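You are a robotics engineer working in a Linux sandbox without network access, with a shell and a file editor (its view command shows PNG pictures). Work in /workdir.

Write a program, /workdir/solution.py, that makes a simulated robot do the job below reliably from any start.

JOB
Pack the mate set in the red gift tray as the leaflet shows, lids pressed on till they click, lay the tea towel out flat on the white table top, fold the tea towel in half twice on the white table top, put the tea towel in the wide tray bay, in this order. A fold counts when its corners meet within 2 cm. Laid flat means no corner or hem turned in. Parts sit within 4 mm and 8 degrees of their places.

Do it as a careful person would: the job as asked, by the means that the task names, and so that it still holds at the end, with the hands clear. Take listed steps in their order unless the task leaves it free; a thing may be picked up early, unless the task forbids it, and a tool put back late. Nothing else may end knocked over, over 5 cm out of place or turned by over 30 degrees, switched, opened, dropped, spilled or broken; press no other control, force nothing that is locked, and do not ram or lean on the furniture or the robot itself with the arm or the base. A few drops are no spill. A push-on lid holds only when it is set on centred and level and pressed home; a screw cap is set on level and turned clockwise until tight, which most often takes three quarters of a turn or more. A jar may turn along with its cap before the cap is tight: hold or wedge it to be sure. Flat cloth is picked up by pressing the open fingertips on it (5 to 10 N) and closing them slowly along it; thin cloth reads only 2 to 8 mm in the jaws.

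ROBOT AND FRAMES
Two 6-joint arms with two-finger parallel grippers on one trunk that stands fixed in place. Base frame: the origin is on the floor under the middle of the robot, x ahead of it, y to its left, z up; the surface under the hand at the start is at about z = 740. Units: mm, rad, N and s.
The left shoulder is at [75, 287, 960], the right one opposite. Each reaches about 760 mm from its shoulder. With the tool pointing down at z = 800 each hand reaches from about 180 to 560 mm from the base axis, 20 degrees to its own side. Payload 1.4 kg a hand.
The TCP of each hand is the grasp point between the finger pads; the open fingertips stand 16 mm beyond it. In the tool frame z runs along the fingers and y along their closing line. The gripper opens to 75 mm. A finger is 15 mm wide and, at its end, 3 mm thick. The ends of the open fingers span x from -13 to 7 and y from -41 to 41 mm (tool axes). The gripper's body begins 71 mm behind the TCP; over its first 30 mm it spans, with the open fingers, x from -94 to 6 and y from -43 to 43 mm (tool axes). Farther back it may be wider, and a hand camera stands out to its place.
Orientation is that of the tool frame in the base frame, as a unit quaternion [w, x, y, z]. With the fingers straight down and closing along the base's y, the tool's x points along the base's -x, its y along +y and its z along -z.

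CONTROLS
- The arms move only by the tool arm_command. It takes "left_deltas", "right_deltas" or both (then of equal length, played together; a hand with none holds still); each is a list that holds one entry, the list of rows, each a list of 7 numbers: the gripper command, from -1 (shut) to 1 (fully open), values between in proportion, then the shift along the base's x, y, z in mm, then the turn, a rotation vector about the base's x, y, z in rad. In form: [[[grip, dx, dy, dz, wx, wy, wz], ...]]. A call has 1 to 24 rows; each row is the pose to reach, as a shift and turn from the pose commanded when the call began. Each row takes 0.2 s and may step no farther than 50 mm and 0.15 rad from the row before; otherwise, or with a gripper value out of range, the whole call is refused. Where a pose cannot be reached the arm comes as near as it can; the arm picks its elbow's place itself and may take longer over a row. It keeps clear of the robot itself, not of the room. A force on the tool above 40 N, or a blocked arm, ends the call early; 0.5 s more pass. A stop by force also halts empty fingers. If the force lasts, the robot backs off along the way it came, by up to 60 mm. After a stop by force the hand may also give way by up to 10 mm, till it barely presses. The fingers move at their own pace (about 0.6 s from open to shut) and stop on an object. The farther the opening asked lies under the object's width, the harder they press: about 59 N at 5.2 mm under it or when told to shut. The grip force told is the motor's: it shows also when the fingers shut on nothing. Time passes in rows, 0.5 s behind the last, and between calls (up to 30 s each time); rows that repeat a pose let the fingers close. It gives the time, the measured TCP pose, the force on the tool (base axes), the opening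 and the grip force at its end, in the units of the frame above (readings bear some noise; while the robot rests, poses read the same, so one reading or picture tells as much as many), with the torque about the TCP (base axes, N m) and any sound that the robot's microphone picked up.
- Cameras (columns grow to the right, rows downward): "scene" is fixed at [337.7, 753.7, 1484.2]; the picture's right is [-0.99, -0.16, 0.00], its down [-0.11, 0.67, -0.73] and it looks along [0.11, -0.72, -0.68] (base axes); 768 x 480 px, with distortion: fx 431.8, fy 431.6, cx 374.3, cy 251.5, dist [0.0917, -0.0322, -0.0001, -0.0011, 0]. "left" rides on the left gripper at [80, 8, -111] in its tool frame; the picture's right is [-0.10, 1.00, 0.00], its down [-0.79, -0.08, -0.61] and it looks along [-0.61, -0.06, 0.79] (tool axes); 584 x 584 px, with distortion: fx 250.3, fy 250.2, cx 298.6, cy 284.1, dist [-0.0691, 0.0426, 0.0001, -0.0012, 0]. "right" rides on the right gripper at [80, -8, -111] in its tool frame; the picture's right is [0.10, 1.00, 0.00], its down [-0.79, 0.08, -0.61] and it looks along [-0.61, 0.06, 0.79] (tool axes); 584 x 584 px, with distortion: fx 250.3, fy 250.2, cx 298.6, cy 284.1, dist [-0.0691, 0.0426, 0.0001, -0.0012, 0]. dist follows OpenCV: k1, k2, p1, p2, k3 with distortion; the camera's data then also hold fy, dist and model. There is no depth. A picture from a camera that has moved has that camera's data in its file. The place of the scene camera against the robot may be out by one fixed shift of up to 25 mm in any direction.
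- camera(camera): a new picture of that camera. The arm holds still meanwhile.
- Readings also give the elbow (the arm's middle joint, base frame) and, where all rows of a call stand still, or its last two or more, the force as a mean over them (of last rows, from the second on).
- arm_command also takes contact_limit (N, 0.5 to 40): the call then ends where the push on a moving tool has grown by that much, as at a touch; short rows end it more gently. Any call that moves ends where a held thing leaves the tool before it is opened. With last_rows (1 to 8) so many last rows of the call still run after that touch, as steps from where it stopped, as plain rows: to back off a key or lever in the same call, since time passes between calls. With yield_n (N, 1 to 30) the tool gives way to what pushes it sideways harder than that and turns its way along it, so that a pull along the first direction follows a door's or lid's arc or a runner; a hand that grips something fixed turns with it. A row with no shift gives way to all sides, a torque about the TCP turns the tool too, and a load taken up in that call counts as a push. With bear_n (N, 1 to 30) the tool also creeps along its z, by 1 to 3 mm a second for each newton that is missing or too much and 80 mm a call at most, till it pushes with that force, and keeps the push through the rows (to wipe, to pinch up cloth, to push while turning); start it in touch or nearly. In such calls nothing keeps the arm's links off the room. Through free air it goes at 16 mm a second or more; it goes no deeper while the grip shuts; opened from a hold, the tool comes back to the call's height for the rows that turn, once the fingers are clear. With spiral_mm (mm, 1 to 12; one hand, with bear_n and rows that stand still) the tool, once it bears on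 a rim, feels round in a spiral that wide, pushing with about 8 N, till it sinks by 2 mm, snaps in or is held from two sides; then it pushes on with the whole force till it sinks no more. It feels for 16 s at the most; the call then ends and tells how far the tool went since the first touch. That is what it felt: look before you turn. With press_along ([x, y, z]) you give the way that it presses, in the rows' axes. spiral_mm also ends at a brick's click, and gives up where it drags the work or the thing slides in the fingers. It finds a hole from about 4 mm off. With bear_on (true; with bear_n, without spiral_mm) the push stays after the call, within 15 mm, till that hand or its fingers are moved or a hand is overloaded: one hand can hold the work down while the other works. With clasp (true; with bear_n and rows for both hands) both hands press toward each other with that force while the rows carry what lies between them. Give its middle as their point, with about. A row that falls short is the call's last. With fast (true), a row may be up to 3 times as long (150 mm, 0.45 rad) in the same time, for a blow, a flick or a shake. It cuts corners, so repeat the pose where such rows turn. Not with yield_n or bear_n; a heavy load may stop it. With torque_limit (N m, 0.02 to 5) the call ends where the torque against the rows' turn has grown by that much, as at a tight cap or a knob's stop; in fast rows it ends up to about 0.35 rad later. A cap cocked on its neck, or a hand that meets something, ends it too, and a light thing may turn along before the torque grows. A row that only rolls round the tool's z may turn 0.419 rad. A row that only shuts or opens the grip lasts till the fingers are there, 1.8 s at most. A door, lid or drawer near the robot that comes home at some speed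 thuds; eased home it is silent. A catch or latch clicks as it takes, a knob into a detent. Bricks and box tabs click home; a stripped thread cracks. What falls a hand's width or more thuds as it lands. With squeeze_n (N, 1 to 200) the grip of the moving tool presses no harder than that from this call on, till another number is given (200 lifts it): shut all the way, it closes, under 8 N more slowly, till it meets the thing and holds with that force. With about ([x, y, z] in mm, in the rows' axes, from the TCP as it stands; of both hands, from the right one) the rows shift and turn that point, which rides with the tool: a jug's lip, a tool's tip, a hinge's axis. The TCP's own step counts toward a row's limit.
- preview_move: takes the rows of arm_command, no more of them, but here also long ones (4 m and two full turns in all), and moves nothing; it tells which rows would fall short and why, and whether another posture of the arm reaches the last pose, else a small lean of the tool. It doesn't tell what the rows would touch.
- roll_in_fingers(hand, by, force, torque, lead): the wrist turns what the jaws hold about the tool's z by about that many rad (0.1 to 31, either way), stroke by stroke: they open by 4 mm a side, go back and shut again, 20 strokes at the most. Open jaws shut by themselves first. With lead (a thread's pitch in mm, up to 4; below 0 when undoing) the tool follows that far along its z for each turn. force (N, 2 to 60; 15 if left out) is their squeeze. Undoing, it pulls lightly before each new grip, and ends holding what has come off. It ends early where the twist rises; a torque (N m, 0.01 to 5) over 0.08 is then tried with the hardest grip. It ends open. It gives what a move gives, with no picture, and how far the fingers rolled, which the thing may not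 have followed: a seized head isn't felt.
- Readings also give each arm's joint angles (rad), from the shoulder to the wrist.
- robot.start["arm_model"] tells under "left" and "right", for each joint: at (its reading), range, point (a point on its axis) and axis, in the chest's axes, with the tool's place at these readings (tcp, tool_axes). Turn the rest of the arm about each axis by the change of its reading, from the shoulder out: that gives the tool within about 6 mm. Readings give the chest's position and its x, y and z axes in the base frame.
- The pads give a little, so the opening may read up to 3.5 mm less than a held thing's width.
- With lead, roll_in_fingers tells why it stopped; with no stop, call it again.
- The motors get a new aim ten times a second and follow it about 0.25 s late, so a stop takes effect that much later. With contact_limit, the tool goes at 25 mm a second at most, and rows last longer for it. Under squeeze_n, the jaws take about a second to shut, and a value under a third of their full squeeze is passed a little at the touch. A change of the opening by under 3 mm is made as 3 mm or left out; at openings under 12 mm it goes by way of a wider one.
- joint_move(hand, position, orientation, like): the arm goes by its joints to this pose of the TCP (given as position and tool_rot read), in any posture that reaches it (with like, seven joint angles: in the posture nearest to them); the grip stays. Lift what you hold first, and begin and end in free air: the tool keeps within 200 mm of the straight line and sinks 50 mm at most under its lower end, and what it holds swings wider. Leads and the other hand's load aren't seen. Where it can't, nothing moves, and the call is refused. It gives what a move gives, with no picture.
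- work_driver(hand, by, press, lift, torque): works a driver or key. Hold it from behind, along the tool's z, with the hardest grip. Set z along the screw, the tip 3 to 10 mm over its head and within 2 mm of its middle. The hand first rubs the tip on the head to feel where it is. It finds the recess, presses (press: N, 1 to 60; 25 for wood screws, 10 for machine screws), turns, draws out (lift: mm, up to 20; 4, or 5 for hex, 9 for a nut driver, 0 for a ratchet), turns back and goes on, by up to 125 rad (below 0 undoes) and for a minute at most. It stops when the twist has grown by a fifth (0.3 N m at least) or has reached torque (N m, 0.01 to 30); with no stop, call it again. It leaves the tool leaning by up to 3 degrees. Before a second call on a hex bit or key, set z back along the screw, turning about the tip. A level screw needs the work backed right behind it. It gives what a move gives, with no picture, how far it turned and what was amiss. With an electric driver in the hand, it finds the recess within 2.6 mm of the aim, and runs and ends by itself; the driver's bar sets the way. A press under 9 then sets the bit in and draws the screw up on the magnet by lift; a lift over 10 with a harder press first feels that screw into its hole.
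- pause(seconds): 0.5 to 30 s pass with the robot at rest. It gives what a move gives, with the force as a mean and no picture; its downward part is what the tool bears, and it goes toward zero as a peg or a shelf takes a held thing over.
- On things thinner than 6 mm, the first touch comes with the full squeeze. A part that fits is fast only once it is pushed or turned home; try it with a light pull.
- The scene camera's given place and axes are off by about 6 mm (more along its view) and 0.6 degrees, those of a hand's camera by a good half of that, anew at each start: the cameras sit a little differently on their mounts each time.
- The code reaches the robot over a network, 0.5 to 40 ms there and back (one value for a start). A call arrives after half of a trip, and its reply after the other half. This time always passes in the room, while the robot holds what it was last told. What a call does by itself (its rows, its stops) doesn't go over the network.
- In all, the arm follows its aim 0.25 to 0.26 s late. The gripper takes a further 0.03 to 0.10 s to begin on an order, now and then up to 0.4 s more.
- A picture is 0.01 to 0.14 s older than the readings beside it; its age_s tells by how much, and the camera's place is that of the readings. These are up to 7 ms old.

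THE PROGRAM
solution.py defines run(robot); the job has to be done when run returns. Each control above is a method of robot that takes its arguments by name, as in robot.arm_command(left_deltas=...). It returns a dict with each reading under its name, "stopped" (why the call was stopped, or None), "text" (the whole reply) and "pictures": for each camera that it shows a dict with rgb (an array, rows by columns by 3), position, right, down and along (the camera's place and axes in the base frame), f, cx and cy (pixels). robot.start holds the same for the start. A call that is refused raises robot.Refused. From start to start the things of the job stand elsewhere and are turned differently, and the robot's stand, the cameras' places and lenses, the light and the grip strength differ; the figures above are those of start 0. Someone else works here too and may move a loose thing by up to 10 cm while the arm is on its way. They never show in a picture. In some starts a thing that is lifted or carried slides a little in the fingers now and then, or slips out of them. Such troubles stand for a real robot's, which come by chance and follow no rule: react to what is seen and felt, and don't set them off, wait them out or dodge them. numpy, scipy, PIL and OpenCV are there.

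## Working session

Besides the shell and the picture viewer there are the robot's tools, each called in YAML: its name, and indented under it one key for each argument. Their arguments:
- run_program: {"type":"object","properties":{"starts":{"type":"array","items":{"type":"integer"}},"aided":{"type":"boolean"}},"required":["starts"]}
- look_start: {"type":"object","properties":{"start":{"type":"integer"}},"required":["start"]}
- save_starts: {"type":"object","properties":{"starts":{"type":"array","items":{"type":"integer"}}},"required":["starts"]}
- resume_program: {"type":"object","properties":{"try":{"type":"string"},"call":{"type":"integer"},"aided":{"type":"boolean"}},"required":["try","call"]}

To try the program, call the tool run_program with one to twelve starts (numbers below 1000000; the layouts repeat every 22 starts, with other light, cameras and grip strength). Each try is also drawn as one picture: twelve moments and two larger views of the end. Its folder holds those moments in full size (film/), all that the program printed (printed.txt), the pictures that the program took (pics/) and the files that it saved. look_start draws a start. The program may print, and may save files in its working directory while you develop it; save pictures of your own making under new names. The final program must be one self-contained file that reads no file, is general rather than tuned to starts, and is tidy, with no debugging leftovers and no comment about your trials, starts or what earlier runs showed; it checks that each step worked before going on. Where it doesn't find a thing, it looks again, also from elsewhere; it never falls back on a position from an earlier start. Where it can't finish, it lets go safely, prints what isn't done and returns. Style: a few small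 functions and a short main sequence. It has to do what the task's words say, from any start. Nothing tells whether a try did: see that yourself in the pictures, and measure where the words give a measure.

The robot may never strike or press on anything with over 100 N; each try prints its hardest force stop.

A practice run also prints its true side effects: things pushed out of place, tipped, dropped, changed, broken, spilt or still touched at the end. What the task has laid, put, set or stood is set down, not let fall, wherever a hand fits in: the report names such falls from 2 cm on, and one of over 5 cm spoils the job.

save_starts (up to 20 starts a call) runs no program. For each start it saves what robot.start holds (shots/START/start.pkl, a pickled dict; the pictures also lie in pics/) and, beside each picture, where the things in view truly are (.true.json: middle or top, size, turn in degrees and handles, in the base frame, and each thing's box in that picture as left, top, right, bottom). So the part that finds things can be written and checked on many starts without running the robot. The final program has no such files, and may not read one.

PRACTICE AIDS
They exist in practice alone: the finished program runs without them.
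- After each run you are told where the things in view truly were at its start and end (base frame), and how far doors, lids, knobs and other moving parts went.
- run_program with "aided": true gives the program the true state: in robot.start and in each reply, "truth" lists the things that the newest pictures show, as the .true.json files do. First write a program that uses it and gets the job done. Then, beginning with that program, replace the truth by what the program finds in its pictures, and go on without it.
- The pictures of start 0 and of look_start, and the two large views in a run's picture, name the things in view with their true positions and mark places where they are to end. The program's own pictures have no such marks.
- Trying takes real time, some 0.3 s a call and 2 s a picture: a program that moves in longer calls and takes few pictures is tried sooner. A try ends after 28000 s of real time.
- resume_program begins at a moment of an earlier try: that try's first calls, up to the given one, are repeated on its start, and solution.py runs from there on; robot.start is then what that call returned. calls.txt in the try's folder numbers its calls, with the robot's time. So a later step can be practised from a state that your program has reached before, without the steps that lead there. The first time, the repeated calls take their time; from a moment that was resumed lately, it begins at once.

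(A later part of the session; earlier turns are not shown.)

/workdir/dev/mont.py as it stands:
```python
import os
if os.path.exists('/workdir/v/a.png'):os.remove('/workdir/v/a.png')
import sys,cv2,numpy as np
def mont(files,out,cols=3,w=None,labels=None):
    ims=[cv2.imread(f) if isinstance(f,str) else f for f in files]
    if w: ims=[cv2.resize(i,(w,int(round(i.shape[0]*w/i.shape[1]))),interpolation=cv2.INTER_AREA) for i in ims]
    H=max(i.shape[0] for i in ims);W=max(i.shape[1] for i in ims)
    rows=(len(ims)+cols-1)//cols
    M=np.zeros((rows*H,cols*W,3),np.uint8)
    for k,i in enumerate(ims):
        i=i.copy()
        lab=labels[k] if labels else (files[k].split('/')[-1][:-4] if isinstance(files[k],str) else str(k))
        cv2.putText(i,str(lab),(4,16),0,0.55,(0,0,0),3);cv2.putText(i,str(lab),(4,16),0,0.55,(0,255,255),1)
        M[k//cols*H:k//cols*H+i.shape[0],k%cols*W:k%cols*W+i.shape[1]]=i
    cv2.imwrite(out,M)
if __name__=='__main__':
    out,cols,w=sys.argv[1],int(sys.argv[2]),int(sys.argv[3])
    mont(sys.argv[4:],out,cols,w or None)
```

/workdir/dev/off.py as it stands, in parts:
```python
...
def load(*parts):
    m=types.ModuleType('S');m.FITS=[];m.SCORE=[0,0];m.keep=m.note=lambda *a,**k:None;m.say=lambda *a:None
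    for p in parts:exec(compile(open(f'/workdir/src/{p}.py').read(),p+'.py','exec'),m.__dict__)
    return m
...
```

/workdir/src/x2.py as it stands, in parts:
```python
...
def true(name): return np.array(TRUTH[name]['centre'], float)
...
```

View /workdir/v/a.png

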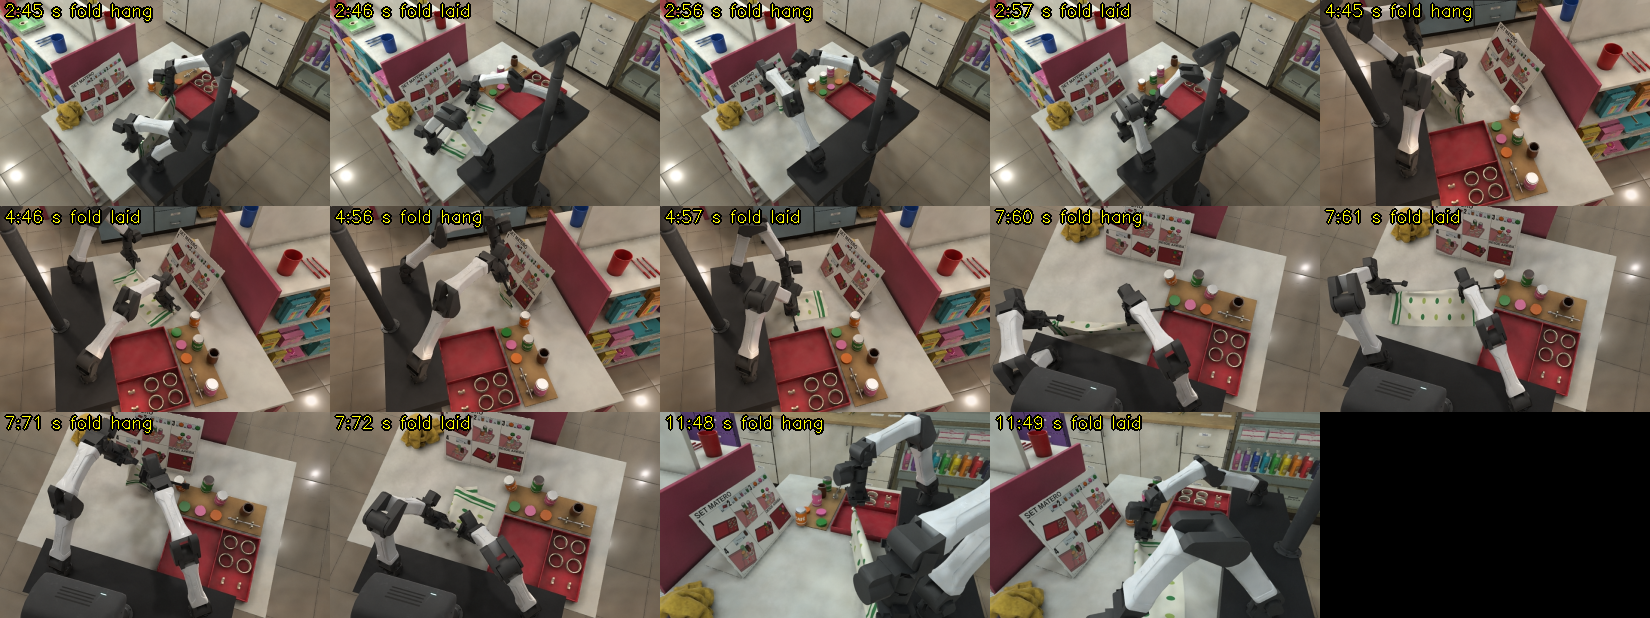

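```bash
cd /workdir; for f in x5 x6 x7 x8 x9 x10 x11; do echo "#### $f"; head -70 src/$f.py | cut -c1-190; done | head -330
```

```text
#### x5


def main(robot):
    L, R = Arm(robot, 'left'), Arm(robot, 'right')
    TAG[0] = 'cal'
    tray = calibrate(R)
    move(R, [330, -580, 1000], facing(-30, 10))
    calibrate(L, tray)
    ct = np.array(TRUTH['red gift tray']['centre'], float); d = tray[0] - at(ct, TABLE)
    C = lambda: corners() + d
    def S(tag): shot(robot, 'scene', None, tag)
    def V(a, tag): TAG[0] = 'T ' + tag; return View(a)
    def look(tag, both=True):
        sweep({L: [[380, y0 + 350, 1000]], R: [[380, y0 + 30, 1000]]}, {L: facing(-15), R: facing(30)}, 45, 40)
        V(L, tag); V(R, tag); S(tag)
    y0 = tray[0][1] + 212 + 50; x0 = tray[0][0] - 110
    TAG[0] = 'T start'
    look_from(L, np.array([420, 200, 980.]), 0, 0); look_from(L, np.array([360, 170, 960.]), -80, 0); S('start')
    move(L, [400, 420, 950], facing(0, 10), step=45, within=40)
    c = C(); u = unit(c[1] - c[3]); p3 = c[3] + 18 * u
    FR = upright(R, [p3], 75)
    move(R, [380, -150, 950], facing(40, 5), step=45, within=40)
    pinch({R: (p3, FR)}); V(R, 'pinched')
    sweep({R: [at(p3, 790), [330, y0 - 20, 800]]}, {R: facing(50)}); S('drag')
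    c = C(); p1 = c[1] - 18 * u; FL = upright(L, [p1], heading(u))
    pinch({L: (p1, FL)}); V(L, 'pinched')
    Y = {L: facing(20), R: facing(50)}
    sweep({L: [[450, y0 + 350, 900], [420, y0 + 510, 1060]], R: [[380, y0 - 20, 900], [420, y0 - 20, 1060]]}, Y); S('diag up')
    sweep({L: [[x0 + 330, y0 + 510, 1030]], R: [[x0 + 330, y0 - 20, 1030]]}, Y)
    way = [(x0 + 260, 930), (x0 + 160, 830), (x0 + 50, 760)]
    sweep({L: [[x, y0 + 510, z] for x, z in way], R: [[x, y0 - 20, z] for x, z in way]}, {L: facing(50), R: facing(50)}, 25); S('diag down')
    release([R]); TAG[0] = 'T tips'; look_from(R, np.array([x0 + 230, y0 + 150, 980]), 45, 0); S('tips')
    c = C(); u = unit(c[0] - (c[1] + c[3]) / 2); p0 = c[0] - 22 * u
    pinch({R: (p0, upright(R, [p0], 45))}); V(R, 'pinched')
    W = 430; yr, yl = y0 + 15, y0 + 15 + W
    Y = {L: facing(20), R: facing(45)}
    sweep({L: [[330, yl + 50, 900], [420, yl, 1115]], R: [at(p0 - [30, 40, 0], 900), [420, yr, 1115]]}, Y); S('edge up')
    sweep({L: [[x0 + 335, yl, 1095]], R: [[x0 + 335, yr, 1095]]}, Y)
    way = [(x0 + 265, 980), (x0 + 140, 840), (x0 + 45, 765), (x0 + 20, 750)]
    sweep({L: [[x, yl, z] for x, z in way], R: [[x, yr, z] for x, z in way]}, {L: facing(70), R: facing(70)}, 25); S('edge down')
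    release([L, R]); look('flat')
    c = C(); near = sorted(np.argsort(c[:, 0])[:2], key=lambda i: -c[i, 1]); far = sorted(np.argsort(c[:, 0])[2:], key=lambda i: -c[i, 1])
    ex = unit(at(c[far].mean(0) - c[near].mean(0), 0)); ey = np.cross(UP, ex)
    variant = int(ct[1] // 50) % 2; inset = (8, 20)[variant]; say('variant', variant)
    P = {a: c[i] + inset * ex - s * 14 * ey for a, i, s in ((L, near[0], 1), (R, near[1], -1))}
    G = {a: c[i] - inset * ex - s * 14 * ey for a, i, s in ((L, far[0], 1), (R, far[1], -1))}
    F = {L: upright(L, [P[L]], heading(ex) + 90 if P[L][1] > 310 else heading(ex) - 90), R: upright(R, [P[R]], heading(ex) + 90)}
    pinch({a: (P[a], F[a]) for a in P}); V(L, 'pinched'); V(R, 'pinched')
    arc = [(.08, 50), (.25, 105), (.5, 130), (.75, 95), (.93, 40), (1, 10)]
    sweep({a: [at(P[a] + (G[a] - P[a]) * s, TABLE + z) for s, z in arc] for a in P}, F, 20, 4); S('fold1 held'); V(R, 'fold1 held')
    release([L, R]); look('fold1')
    c = C(); a_l, a_r = (c[near[0]] + c[far[0]]) / 2, (c[near[1]] + c[far[1]]) / 2
    p = a_l - 84 * ex - (5, 16)[variant] * ey; g = a_r - 84 * ex + (5, 16)[variant] * ey
    move(R, [350, -350, 980], facing(10, 5), step=45, within=40)
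    FL = upright(L, [p, g], heading(ex))
    pinch({L: (p, FL)}, gap=44); V(L, 'pinched')
    arc = [(.08, 60), (.25, 130), (.5, 160), (.75, 115), (.93, 45), (1, 14)]
    sweep({L: [at(p + (g - p) * s, TABLE + z) for s, z in arc]}, {L: FL}, 20, 4); S('fold2 held')
    release([L]); look('fold2')
    move(L, [380, 430, 980], facing(0, 5), step=45, within=40)
    p = (p + g) / 2 - (10, 22)[variant] * ey; FR = upright(R, [p], heading(ex))
    pinch({R: (p, FR)}, gap=50); V(R, 'pinched')
    bay = placed(tray, BAY)
    sweep({R: [at(p - 60 * ey, 860), at(p - 120 * ey, 1010)]}, {R: FR}, 25); S('carry')
    FB = facing(90)
    sweep({R: [at(bay + [110, 0, 0], 1000), at(bay + [100, 0, 0], 960), at(bay, 840), at(bay - [95, 0, 0], 765)]}, {R: FB}, 25); S('bay held')
    release([R]); TAG[0] = 'T bay'; look_from(R, bay + [40, 0, 230], 0, 0); S('bay')
#### x6


class Desk: pass
def main(robot):
    L, R = Arm(robot, 'left'), Arm(robot, 'right')
    TAG[0] = 'cal'; N = start_no(); say('start', N)
    b = Desk(); b.left, b.right = L, R
    b.tray = calibrate(R)
    move(R, [330, -580, 1000], facing(-30, 10))
    calibrate(L, b.tray)
    d = b.tray[0] - at(TRUTH['red gift tray']['centre'], TABLE)
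    for n in ('green tin lid', 'green yerba tin'):
        if n in TRUTH: BOARD.append(np.vstack([circle(TRUTH[n]['centre'] + d + [0, 0, z], 42) for z in ((-10, 15) if 'lid' in n else (-45, 45))]))
    b.right_edge = b.tray[0][1] + 212 + 50
    if N == 0:
        park(L); park(R)
        for a, y in ((R, 100), (L, 400)):
          for yaw, tilt in ((-30, 0), (0, 0), (0, -20), (30, 0), (30, -20), (60, 0), (60, -20), (75, 0), (90, 0), (90, 20), (90, -20), (105, 0)):
            o = forward(a.q + a.lag); rows = []; xs = range(300, 160, -8); mine = 0
            for x in xs:
                pose = np.array([x, y, 756.]), facing(yaw, tilt); mine = x if off_base(pose) > 0 and a.reaches(*pose) else mine
                p = forward(a.joints(*pose)); rows.append([1, *map(float, p[0] - o[0]), *map(float, turn_vector(p[1] @ o[1].T))])
            t = robot.preview_move(**{a.name + '_deltas': [rows]})['text']; m = __import__('re').search(r'\(row (\d+): ([^;]*)', t)
            say('PREVIEW', a.name, yaw, tilt, 'mine', mine, 'true', m and (xs[int(m[1]) - 1] + 8, m[2]))
    four = spread(b)
    scene('flat')
    inset, gap, strip, iron = [(19, 24, 26, 0), (30, 28, 38, 0), (19, 24, 26, 25), (15, 16, 19, 0)][N % 4]
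    P, G, F = {}, {}, {}
    park(L)
    for a, near, far in ((R, four[0], four[2]), (L, four[1], four[3])):
        yaw = heading(four[1][0] - four[0][0]); TAG[0] = 'T corner'
        far = corner_near(corners_in(look_down(b, a, placed(far, [50, 50, 0]), facing(yaw))), far[0], 50) or far
        near = corner_near(corners_in(look_down(b, a, placed(near, [50, 50, 0]), facing(yaw))), near[0], 50) or near
        say('near far', near[0], far[0])
        P[a], G[a] = placed(near, [25, inset, 0]), placed(far, [25, strip, 0]); F[a] = level_frame(a, P[a], yaw, 20)
        pinch(a, P[a], F[a], gap) or (release([a]), pinch(a, P[a] + [6, 0, 0], F[a], gap + 6)); TAG[0] = 'T pinched'; View(a)
    arc = [(.06, 50), (.25, 110), (.5, 135), (.75, 95), (.92, 40), (1, 9)]
    sweep({a: [at(P[a] + (G[a] - P[a]) * s, TABLE + z) for s, z in arc] for a in P}, F, 20, 4); TAG[0] = 'T fold1 held'; View(R); View(L)
    fingers({a: 44 for a in P}); TAG[0] = 'T fold1 open'; View(R)
    if iron: sweep({a: [at(G[a] + iron * unit(G[a] - P[a]), TABLE + 9)] for a in P}, F, 10)
    release([L, R]); TAG[0] = 'T fold1 overview'
    cs, _ = overview(b, True); scene('fold1')
    tr, tl = (corner_near(cs, f[0], 50) or f for f in four[2:])
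    yaw = heading(-tl[1][:, 1]); TAG[0] = 'T fold1 corner'
    tr = corner_near(corners_in(look_down(b, L, placed(tr, [50, 70, 0]), facing(yaw)), True), tr[0], 40) or tr
    V = [(26, 30, 7, 0), (38, 56, 12, 0), (12, 44, 7, 10), (14, 50, 7, 25)]; V = V[N % 4:] + V[:N % 4]; got = []
    for k in range(5):
        inset, gap, push, roll = V[k] if k < 4 else V[int(np.argmax(got))]; TAG[0] = 'T fold1 corner'
        tl = corner_near(corners_in(look_down(b, L, placed(tl, [50, 70, 0]), facing(yaw)), True), tl[0], 40) or tl
        p, g = placed(tl, [inset, 80, 0]), placed(tr, [inset + gap / 2 - 8, 80, 0]); FL = level_frame(L, p, yaw, 10)
        pinch(L, p, FL, gap, push, roll); got.append(L.opening); sweep({L: [at(p, TABLE + 60)]}, {L: FL}); say('TWO', (inset, gap, push, roll), L.opening)
        TAG[0] = f'T two {inset} {gap} {roll} op{L.opening}'; View(L)
        if k < 4: sweep({L: [placed(tl, [inset + gap / 2 - 15, 80, 10])]}, {L: FL}); release([L], gap + 10)
    arc = [(.06, 60), (.25, 145), (.5, 180), (.75, 125), (.92, 50), (1, 14)]
    sweep({L: [at(p + (g - p) * s, TABLE + z) for s, z in arc]}, {L: FL}, 20, 4); TAG[0] = 'T fold2 held'; View(L); scene('fold2 held')
    release([L], gap + 12); TAG[0] = 'T fold2 overview'; overview(b, True); park(L); scene('fold2')
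    inset, gap = [(14, 44), (30, 60)][N // 2 % 2]; TAG[0] = 'T fold2 corner'
    tr = corner_near(corners_in(look_down(b, R, placed(tr, [100, 80, 0]), facing(yaw)), True), tr[0], 40) or tr
    p = placed(tr, [224 - inset, 82, 0]); FR = level_frame(R, p, yaw, 10)
    pinch(R, p, FR, gap); TAG[0] = 'T pinched'; View(R)
    sweep({R: [at(placed(tr, [190, 82, 0]), 830), at(placed(tr, [70, 82, 0]), 960), at(placed(tr, [20, 82, 0]), 1020)]}, {R: FR}, 25); scene('carry')
    T = lambda x, z: placed(b.tray, BAY + [x, 0, z]); FB = facing(90 + heading(b.tray[1][:, 0]))
    sweep({R: [T(140, 275), T(140, 275)]}, {R: FB}, 25); scene('carry')
    sweep({R: [T(130, 225), T(-60, 50), T(-95, 18)]}, {R: FB}, 20); TAG[0] = 'T bay held'; View(R)
    release([R], gap); TAG[0] = 'T bay'; look_from(R, T(20, 240), 0, 0); scene('bay')
#### x7

def soft_frame(arm, point, yaw):
    return level_frame(arm, point, yaw, 20)
def find(b, a, guess, yaw, stacked=False):
    TAG[0] = 'T corner'
    c = corner_near(corners_in(look_down(b, a, placed(guess, [50, 40, 0]), facing(yaw)), stacked), guess[0], 50)
    say('find', a.name, c and c[0], guess[0]); return c or guess
def main(robot):
    b = restore(robot); L, R = b.left, b.right
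    V = {403.8: 0, 405.6: 1, 407.4: 2}[round(robot.start['time_s'], 1)]
    far = {R: (np.array([575., -46, 742]), about(2, np.radians(95))), L: (np.array([514., 421, 742]), about(2, np.radians(-85)) @ about(0, np.pi))}
    park(L)
    def grab(a, c, tag):
        spot, yaw, gap = [((28, 8), 0, 38), ((28, 10), 0, 44), ((22, 22), 45 * a.side * np.sign(c[1][0, 1]), 38)][V]
        for k in range(3):
            c = find(b, a, c, 0); p = placed(c, [spot[0] + 4 * k, spot[1] + 3 * k, 0]); f = soft_frame(a, p, yaw + wrap(heading(c[1][:, 1]), 180))
            ok = pinch(a, p, f, gap + 5 * k); say('GRAB', tag, a.name, k, p, round(yaw_of(f)), a.opening); TAG[0] = 'T pinched'; View(a)
            if ok: return p, f
            release([a])
        raise Trouble('no grip')
    F = {}
    for a in (R, L): F[a] = facing(yaw_of(grab(a, far[a], 'far')[1]))
    sides = stretch(b, F); scene('hang'); TAG[0] = 'T hang'; View(L); View(R)
    for way in ([(430, 1110), (570, 1100), (570, 1100)], [(550, 1045), (NEAR_EDGE + 45, 775), (NEAR_EDGE + 14, 750)]):
        sweep({a: [[x, y, z] for x, z in way] for a, y in sides.items()}, F, 25)
    scene('lay'); TAG[0] = 'T laid'; View(L); View(R)
    if V == 1:
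        play({a: [tip_at(at(tips(a), TABLE + z), a.frame) for z in (5, 2, 2, 2)] for a in F}, pushes=[0, 2, 3, 3])
        play({a: [a.pose()] * 8 for a in F}, {a: np.linspace(6, 50, 8) for a in F}, 3)
    else:
        fingers({a: 44 for a in F})
    TAG[0] = 'T opened'; View(L); View(R)
    release([L, R], 50); TAG[0] = 'T overview'
    cs, _ = overview(b); four = flat_corners(cs); park(L); scene('flat')
    if not four: return
    P, G = {}, {}
    for a, near, far in ((R, four[0], four[2]), (L, four[1], four[3])):
        far = find(b, a, far, 0); P[a], F[a] = grab(a, near, 'near'); G[a] = placed(far, [28, 8 if V < 2 else 20, 0])
    arc = [(.06, 50), (.25, 110), (.5, 135), (.75, 95), (.92, 40), (1, 12)]
    F = {a: facing(yaw_of(F[a])) for a in F}
    sweep({a: [at(P[a] + (G[a] - P[a]) * s, TABLE + z) for s, z in arc] for a in P}, F, 20, 4); TAG[0] = 'T fold1 held'; View(R); View(L); scene('fold1 held')
    fingers({a: 44 for a in P}); TAG[0] = 'T fold1 open'; View(R); View(L)
    release([L, R]); TAG[0] = 'T fold1 overview'; overview(b, True); park(L); scene('fold1')
#### x8

def find(b, a, guess, yaw, stacked=False):
    TAG[0] = 'T corner'
    c = corner_near(corners_in(look_down(b, a, placed(guess, [50, 40, 0]), facing(yaw)), stacked), guess[0], 50)
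    say('find', a.name, c and c[0], guess[0]); return c or guess
def pair(b, a, two, yaw, high, stacked=False):
    mid = (two[0][0] + two[1][0]) / 2; TAG[0] = 'T fold pair'
    cs = corners_in(towel_view(b, a, (at(mid, CLOTH) - facing(yaw) @ [10, 0, high], facing(yaw))), stacked)
    new = [corner_near(cs, c[0], 40) for c in two]; say('pair', [n and n[0] for n in new], [c[0] for c in two])
    return [n or c for n, c in zip(new, two)]
def main(robot):
    b = restore(robot); L, R = b.left, b.right
    far = {R: (np.array([575., -46, 742]), about(2, np.radians(95))), L: (np.array([514., 421, 742]), about(2, np.radians(-85)) @ about(0, np.pi))}
    park(L)
    def grab(a, c, tag):
        spot, yaw, gap = (28, 8), 0, 38
        for k in range(3):
            c = find(b, a, c, 0); p = placed(c, [spot[0] + 4 * k, spot[1] + 3 * k, 0]); f = level_frame(a, p, yaw + wrap(heading(c[1][:, 1]), 180), 20)
            ok = pinch(a, p, f, gap + 5 * k); say('GRAB', tag, a.name, k, p, round(yaw_of(f)), a.opening)
            if ok: return p, f
            release([a])
        raise Trouble('no grip')
    F = {}
    for a in (R, L): grab(a, far[a], 'far'); F[a] = facing(0)
    sides = stretch(b, F)
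    go = lambda way, step=25: sweep({a: [[x, y, z] for x, z in way] for a, y in sides.items()}, F, step)
    go([(300, 1080), (225, 1105), (225, 1105)]); scene('hang'); TAG[0] = 'T hang'; View(L)
    go([(245, 1065), (530, 790), (562, 750)])
    scene('lay'); TAG[0] = 'T laid'; View(L); View(R)
    release([L, R], 50); TAG[0] = 'T overview'
    cs, _ = overview(b); four = flat_corners(cs); park(L); scene('flat')
    if not four: return
    for a, two in ((R, four[0::2]), (L, four[1::2])):
        two = pair(b, a, two, 90, 190); p = sum(placed(c, [14, 0, 0]) for c in two) / 2
        F[a] = level_frame(a, p, heading(two[1][0] - two[0][0]) + 90, 10); pinch(a, p, F[a], 44); say('MID', a.name, p, a.opening); sides[a] = p[1]; TAG[0] = 'T pinched'; View(a)
        F[a] = facing(90)
    go([(400, 830), (400, 935), (480, 935), (480, 935)], 20); scene('fold1 hang'); TAG[0] = 'T fold1 hang'; View(R)
    go([(465, 905), (305, 775), (285, 750)], 20); TAG[0] = 'T fold1 laid'; View(R); View(L)
    fingers({a: 50 for a in F}); go([(270, 765)]); release([L, R], 50); TAG[0] = 'T fold1 overview'
    cs, _ = overview(b, True); park(L); scene('fold1')
    two = [corner_near(cs, np.array([455, sides[a], 742]), 90) for a in (R, L)]
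    two = pair(b, R, two, 0, 250, True); p = sum(placed(c, [0, 84, 0]) for c in two) / 2
    f = level_frame(R, p, heading(two[1][0] - two[0][0]) - 90, 10); pinch(R, p, f, 50, 9); say('MID', p, R.opening); TAG[0] = 'T pinched'; View(R)
    sweep({R: [at(p, 850), at(p, 995), at(p + [0, 50, 0], 995), at(p + [0, 50, 0], 995)]}, {R: facing(0)}, 20); scene('fold2 hang'); TAG[0] = 'T fold2 hang'; View(R)
    sweep({R: [at(p + [0, 35, 0], 965), at(p + [0, -185, 0], 780), at(p + [0, -205, 0], 752)]}, {R: facing(0)}, 20); TAG[0] = 'T fold2 laid'; View(R)
    fingers({R: 56}); sweep({R: [at(p + [0, -220, 0], 770)]}, {R: facing(0)}); release([R], 56); TAG[0] = 'T fold2 overview'; overview(b, True); park(L); scene('fold2')
#### x9

class Desk: pass
SMOOTH = [1]
def fresh(robot):
    L, R = Arm(robot, 'left'), Arm(robot, 'right')
    TAG[0] = 'cal'; say('start', start_no())
    b = Desk(); b.left, b.right = L, R
    b.tray = calibrate(R)
    move(R, [330, -580, 1000], facing(-30, 10))
    calibrate(L, b.tray)
    b.d = b.tray[0] - at(TRUTH['red gift tray']['centre'], TABLE)
    b.right_edge = b.tray[0][1] + 212 + 50
    return b
def second(b, a, d, lean, shift):
    L, R = b.left, b.right; TAG[0] = 'T fold1 overview'
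    cs, _ = overview(b, True); park(L); scene('fold1')
    two = [corner_near([c for c in cs if c[1][0, 1] < 0], np.array([455, b.right_edge + y, 742]), 90) for y in (0, 460)]
    p, f = aim(b, a, along_hem(*two), [230 + shift, d, 0], 0, [230, 70, 0], CLOTH + 4)
    pinch({a: (p, f)}, 50, 9); say('MID2', a.name, d, lean, shift, p, a.opening); TAG[0] = 'T pinched'; View(a)
    end = b.right_edge + (20 if not lean else 70); y0 = end + 300
    sweep({a: [at(p, 850), at(p, 1000), [p[0] - 20, y0, 1000], [p[0] - 20, y0, 1000]] if a is L else [at(p, 850), at(p - [20, 0, 0], 1000), [p[0] - 50, p[1] + 40, 1000], [p[0] - 50, p[1] + 4
    x, y0 = tips(a)[:2]; F = {a: about(0, np.radians(lean)) @ facing(0)}
    sweep({a: [[x, y0 - 15, 965], [x, end + 25, 785], [x, end, 756]]}, F, 20); TAG[0] = 'T fold2 laid'; View(a)
    fingers({a: 56 if not lean else 30}); sweep({a: [[x, end - 15, 775] if not lean else [x, end - 35, 790]]}, F); release([a], 56); TAG[0] = 'T fold2 overview'; overview(b, True); park(L); 
def main(robot):
    b = fresh(robot); N = start_no(); SMOOTH[0] = N % 3
    four = spread(b); scene('flat')
    first_fold(b, four)
    second(b, *[(b.left, 30, 0, 10), (b.left, 60, 0, 10), (b.right, 30, 40, 4), (b.right, 60, 40, 4)][N % 4])
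#### x10

class Desk: pass
V = dict(shut=0, squeeze=10, lays=4)
def fresh(robot):
    L, R = Arm(robot, 'left'), Arm(robot, 'right')
    TAG[0] = 'cal'; say('start', start_no())
    b = Desk(); b.left, b.right = L, R
    b.tray = calibrate(R)
    move(R, [330, -580, 1000], facing(-30, 10))
    calibrate(L, b.tray)
    b.d = b.tray[0] - at(TRUTH['red gift tray']['centre'], TABLE)
    b.right_edge = b.tray[0][1] + 212 + 50
    return b
def true_poses(b):
    c = corners() + b.d * [1, 1, 0]; out = []
    for k in range(4):
        u, v = unit(at(c[[1, 0, 3, 2][k] if LONG01 else [3, 2, 1, 0][k]] - c[k], 0)), at(c[[3, 2, 1, 0][k] if LONG01 else [1, 0, 3, 2][k]] - c[k], 0)
        w = UP * np.sign(np.cross(u, v)[2]); out.append((at(c[k], CLOTH), np.c_[u, np.cross(w, u), w]))
    return out
LONG01 = True
def true_flat(b, anyway):
    c = corners(); ideal = np.array([[0, 0], [465, 0], [465, 349], [0, 349]])
    miss = pdist(c[:, :2]) - pdist(ideal); say('flat misses', miss.round(), c[:, 2], TRUTH['tea towel']['lies_open'])
    if np.abs(miss).max() < (40 if anyway else 13) and (anyway or c[:, 2].max() < 752) and TRUTH['tea towel']['lies_open'] > 0.93:
        P = sorted(true_poses(b), key=lambda p: p[0][0]); return sorted(P[:2], key=lambda p: p[0][1]) + sorted(P[2:], key=lambda p: p[0][1])
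def report(b, tag):
    TAG[0] = f'T {tag} overview'; cs, g = overview(b, True); park(b.left); c = corners()
    say('RESULT', tag, *[(c[i] - c[j]).round() for i, j in ((0, 3), (1, 2), (0, 1), (3, 2))], TRUTH['tea towel']['top_z']); return cs
def second(b, ds, lean, push):
    R = b.right; cs = report(b, 'fold1'); c = corners() + b.d; c = c[np.argsort(c[:, 1])]
    two = [corner_near([k for k in cs if k[1][0, 1] < 0], e.mean(0), 60) or (at(e.mean(0), CLOTH), about(2, np.pi / 2)) for e in (c[:2], c[2:])]
    pose = along_hem(*two); TAG[0] = 'T fold aim'
    pose = by_dots(look_down(b, R, placed(pose, [230, 70, 0]), facing(0)), pose, [230, 85, 0], CLOTH + 4) or pose
    for d in ds:
        p, f = pinch_pose(R, placed(pose, [230 - 6, d, 0]), wrap(heading(pose[1][:, 0]), 90))
        pinch({R: (p, f)}, 52, push); say('MID2', d, lean, push, p, R.opening); TAG[0] = 'T pinched'; View(R)
        if d != ds[-1]:
            move(R, R.point + 15 * UP); move(R, R.point - 22 * UP); release([R], 30); TAG[0] = 'T ridge'; View(R)
    end = b.right_edge + 60; x = p[0]; y0 = end + 235
    sweep({R: [at(p, 850), at(p, 990), [x, y0, 990], [x, y0, 990]]}, {R: facing(0)}, 20); scene('fold2 hang'); say('RESULT hang', corners() - corners().mean(0))
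    F = {R: about(0, np.radians(lean)) @ facing(0)}
    sweep({R: [[x, y0 - 15, 960], [x, end + 25, 785], [x, end, 754]]}, F, 20); TAG[0] = 'T fold2 laid'; View(R); say('RESULT laid', corners() - corners().mean(0))
    fingers({R: 40}); sweep({R: [[x, end - 15, 775] if not lean else [x, end - 35, 790]]}, F); release([R], 40); report(b, 'fold2')
    return np.array([x, end, CLOTH])
def transport(b, p, kind):
    R = b.right; c = corners() + b.d; p = np.array([c[:, 0].mean() - 86, p[1], CLOTH]); TAG[0] = 'T packet'; look_down(b, R, p, facing(0))
    if kind == 'B':
        f = facing(80); pinch({R: (p + [0, 8, 0], f)}, 56, 7)
    elif kind == 'A':
        f = facing(0); pinch({R: (p + [0, 0, 0], f)}, 60, 2)
    else:
        f = about(0, np.radians(40)) @ facing(0); R.gap = 44; low = tip_at(p, f)[0] + 16 * UP; rows = lambda ys: {R: [(low + [0, y, z], f) for y, z in ys]}
        travel(rows([(-70, 70), (-50, 10)]), 30, 4); play(rows([(-45, 3), (-40, 0), (-30, 0), (-20, 0), (-10, 0), (0, 0), (0, 0)]), pushes=[0, 1, 1, 1, 1, 1, 1])
        g = np.r_[np.linspace(40, 12, 6), [V['shut']] * 6]; play(rows([(-(44 - k) * .38, -(44 - k) * .25) for k in np.maximum(g, 12)]), {R: g}, squeeze_n=V['squeeze'])
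    say('MID3', kind, R.opening, R.grip); TAG[0] = 'T pinched'; View(R); say('RESULT pinched', corners() - corners().mean(0))
    t = tips(R); sweep({R: [t + [0, 20, 60], t + [0, 110, 200], t + [0, 120, 260]]}, {R: f}, 20)
    F = {R: about(2, np.pi / 2 if kind != 'B' else -np.pi / 2) @ f}; s = 1 if kind != 'B' else -1; bay = placed(b.tray, BAY); x0 = max(200, bay[0] - s * 125)
    sweep({R: [[400, bay[1] + 130, 1030]]}, F, 20); sweep({R: [[x0, bay[1], 1020], [x0, bay[1], 1020]]}, F, 20); scene('bay hang')
    sweep({R: [[x0, bay[1], 985], [bay[0] + s * 75, bay[1], 800], [bay[0] + s * 95, bay[1], 765]]}, F, 20)
    fingers({R: 40}); release([R], 40); TAG[0] = 'T bay'; look_down(b, R, bay, facing(0), 230); c = corners()
    say('RESULT bay', *[(c[i] - c[j]).round() for i, j in ((0, 3), (1, 2), (0, 1), (3, 2))], TRUTH['tea towel']['top_z'], c.mean(0) + b.d - bay)
def main(robot):
    b = fresh(robot); N = [0, 1, 2, 3, 4, 5, 6, 7, 8, 10, 11, 12].index(start_no()); V['shut'] = 4 * (N % 2); say('variant', V)
    four = spread(b); scene('flat')
    first_fold(b, four)
    p = second(b, [[100], [140, 85], [120]][N // 2 % 3], 35 * (N // 6), [8, 14][N // 4 % 2])
    transport(b, p, 'ABS'[N % 3])
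#### x11

def rel(): c = corners(); return (c - c.mean(0)).round().astype(int).tolist()
def strip_pose(b):
    R = b.right; cs = report(b, 'fold1'); c = corners() + b.d; c = c[np.argsort(c[:, 1])]
    two = [corner_near([k for k in cs if k[1][0, 1] < 0], e.mean(0), 60) or (at(e.mean(0), CLOTH), about(2, np.pi / 2)) for e in (c[:2], c[2:])]
    pose = along_hem(*two); TAG[0] = 'T fold aim'
```

```bash
cd /workdir/runs; grep -l "^TWO" */log.txt | head -20; grep -h "^TWO" */log.txt | head -30; grep -l "fold2 held\|fold1 held" */log.txt; python3 - <<'E'
import json,glob
for n in (0,1,3,4):
    f=glob.glob(f'/workdir/shots/{n}/pics/*scene*.true.json')[0]
    t=json.load(open(f)); t=t if isinstance(t,list) else t.get('things',t)
    for x in t:
        if 'table' in x['name'] or 'bay' in x['name']: print(n,x)
E
```

```text
012_start0/log.txt
012_start3/log.txt
012_start6/log.txt
012_start7/log.txt
0 {'name': 'white table top', 'top': [570.0, -90.0, 740.0], 'size': [1210.0, 790.0], 'yaw': -90.0}
0 {'name': 'wide tray bay', 'top': [360.0, -301.0, 745.0], 'size': [234.0, 290.0], 'yaw': -90.0}
1 {'name': 'white table top', 'top': [520.0, -40.0, 740.0], 'size': [1210.0, 790.0], 'yaw': -90.0}
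1 {'name': 'wide tray bay', 'top': [310.0, -251.0, 745.0], 'size': [234.0, 290.0], 'yaw': -90.0}
3 {'name': 'white table top', 'top': [520.0, -90.0, 740.0], 'size': [1210.0, 790.0], 'yaw': -90.0}
3 {'name': 'wide tray bay', 'top': [310.0, -301.0, 745.0], 'size': [234.0, 290.0], 'yaw': -90.0}
4 {'name': 'white table top', 'top': [520.0, 10.0, 740.0], 'size': [1210.0, 790.0], 'yaw': -90.0}
4 {'name': 'wide tray bay', 'top': [310.0, -201.0, 745.0], 'size': [234.0, 290.0], 'yaw': -90.0}
```

```bash
cd /workdir/dev; for s in 0 3 6 7; do echo == $s; grep -E "^(variant|PIC [0-9]+ scene (flat|fold|bay))" ../runs/012_start$s/log.txt | cut -c1-150; done; cat show.py; python3 show.py 6 280 012_start0:@T\ f 012_start6:@T\ f 012_start7:@T\ f
```

```text
== 0
PIC 23 scene flat [[253, -118, 756], [258, 331, 748], [504, 309, 742], [546, -123, 741]] 0.8 775.0
variant 0
PIC 26 scene fold1 held [[538, -123, 746], [498, 295, 757], [504, 309, 744], [551, -124, 741]] 0.44 784.0
PIC 30 scene fold1 [[523, -126, 749], [527, 281, 743], [504, 309, 743], [550, -124, 741]] 0.44 773.0
PIC 32 scene fold2 held [[509, -123, 758], [500, -103, 747], [457, 107, 762], [549, -122, 741]] 0.26 778.0
PIC 35 scene fold2 [[510, -123, 758], [500, -102, 747], [458, 108, 761], [549, -122, 741]] 0.26 781.0
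PIC 38 scene bay held [[477, -289, 767], [481, -331, 761], [272, -303, 765], [446, -278, 746]] 0.19 803.0
PIC 40 scene bay [[477, -289, 766], [482, -330, 761], [242, -295, 749], [446, -278, 746]] 0.2 803.0
== 3
PIC 23 scene flat [[503, -82, 741], [441, -11, 741], [441, -153, 741], [473, -127, 749]] 0.22 792.0
variant 0
PIC 26 scene fold1 held [[503, -82, 741], [441, -11, 741], [441, -153, 741], [473, -127, 749]] 0.22 792.0
PIC 30 scene fold1 [[503, -82, 741], [441, -11, 741], [441, -153, 741], [473, -127, 749]] 0.22 792.0
PIC 32 scene fold2 held [[502, -123, 741], [410, -86, 770], [470, -118, 741], [492, -82, 748]] 0.15 819.0
PIC 35 scene fold2 [[501, -125, 741], [419, -67, 772], [470, -118, 741], [492, -81, 749]] 0.16 816.0
== 6
PIC 23 scene flat [[552, 182, 741], [229, 379, 745], [518, 297, 754], [374, 298, 744]] 0.33 787.0
variant 1
PIC 26 scene fold1 held [[554, 182, 741], [490, 295, 756], [518, 294, 744], [384, 295, 750]] 0.3 800.0
PIC 30 scene fold1 [[554, 182, 741], [544, 304, 764], [518, 294, 744], [384, 295, 749]] 0.31 791.0
PIC 32 scene fold2 held [[552, 179, 741], [476, 275, 753], [496, 263, 744], [367, 282, 742]] 0.27 792.0
PIC 35 scene fold2 [[552, 179, 741], [476, 269, 757], [496, 263, 743], [370, 283, 744]] 0.27 792.0
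== 7
PIC 23 scene flat [[316, -16, 741], [480, 118, 741], [488, 11, 741], [332, -35, 741]] 0.28 791.0
variant 0
PIC 26 scene fold1 held [[316, -16, 741], [480, 118, 741], [488, 11, 741], [332, -35, 741]] 0.28 791.0
PIC 30 scene fold1 [[316, -16, 741], [480, 118, 741], [488, 11, 741], [332, -35, 741]] 0.28 791.0
PIC 32 scene fold2 held [[309, -11, 741], [482, 118, 741], [485, 11, 741], [330, -36, 741]] 0.28 790.0
PIC 35 scene fold2 [[309, -8, 741], [484, 118, 741], [485, 11, 741], [322, -36, 741]] 0.28 789.0
PIC 38 scene bay held [[338, -61, 771], [485, -12, 741], [495, -132, 757], [284, -224, 773]] 0.24 809.0
PIC 40 scene bay [[337, -61, 773], [485, -12, 741], [498, -138, 755], [290, -227, 771]] 0.25 809.0
import sys,pickle,cv2,glob
from mont import mont
def pics(run):
    L=pickle.load(open(glob.glob(f'/workdir/runs/{run}')[0]+'/log.pkl','rb'))
    for e in L:e['pic']['rgb']=cv2.imdecode(e['pic']['rgb'],1)
    return L
if __name__=='__main__':
    cols,w=int(sys.argv[1]),int(sys.argv[2]);ims=[];labs=[]
    for a in sys.argv[3:]:
        run,_,sel=a.partition(':');L=pics(run)
        if sel in('scene','left','right'):I=[i for i,e in enumerate(L) if e['cam']==sel]
        elif sel.startswith('@'):I=[i for i,e in enumerate(L) if e['tag'].startswith(sel[1:])]
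        elif '-' in sel[1:] and ',' not in sel:a,b=sel.split('-');I=range(int(a),min(int(b)+1,len(L)))
        elif sel:I=[int(s)%len(L) for s in sel.split(',')]
        else:I=range(len(L))
        for i in I:
            im=L[i]['pic']['rgb'][...,::-1]
            if L[i]['cam']!='scene':im=im[:400]
            ims.append(im);labs.append(f"{run.split('start')[-1]}:{i} {L[i]['cam'][0]} {L[i]['tag']}")
    mont(ims,'/workdir/v/a.png',cols,w,labs)
```

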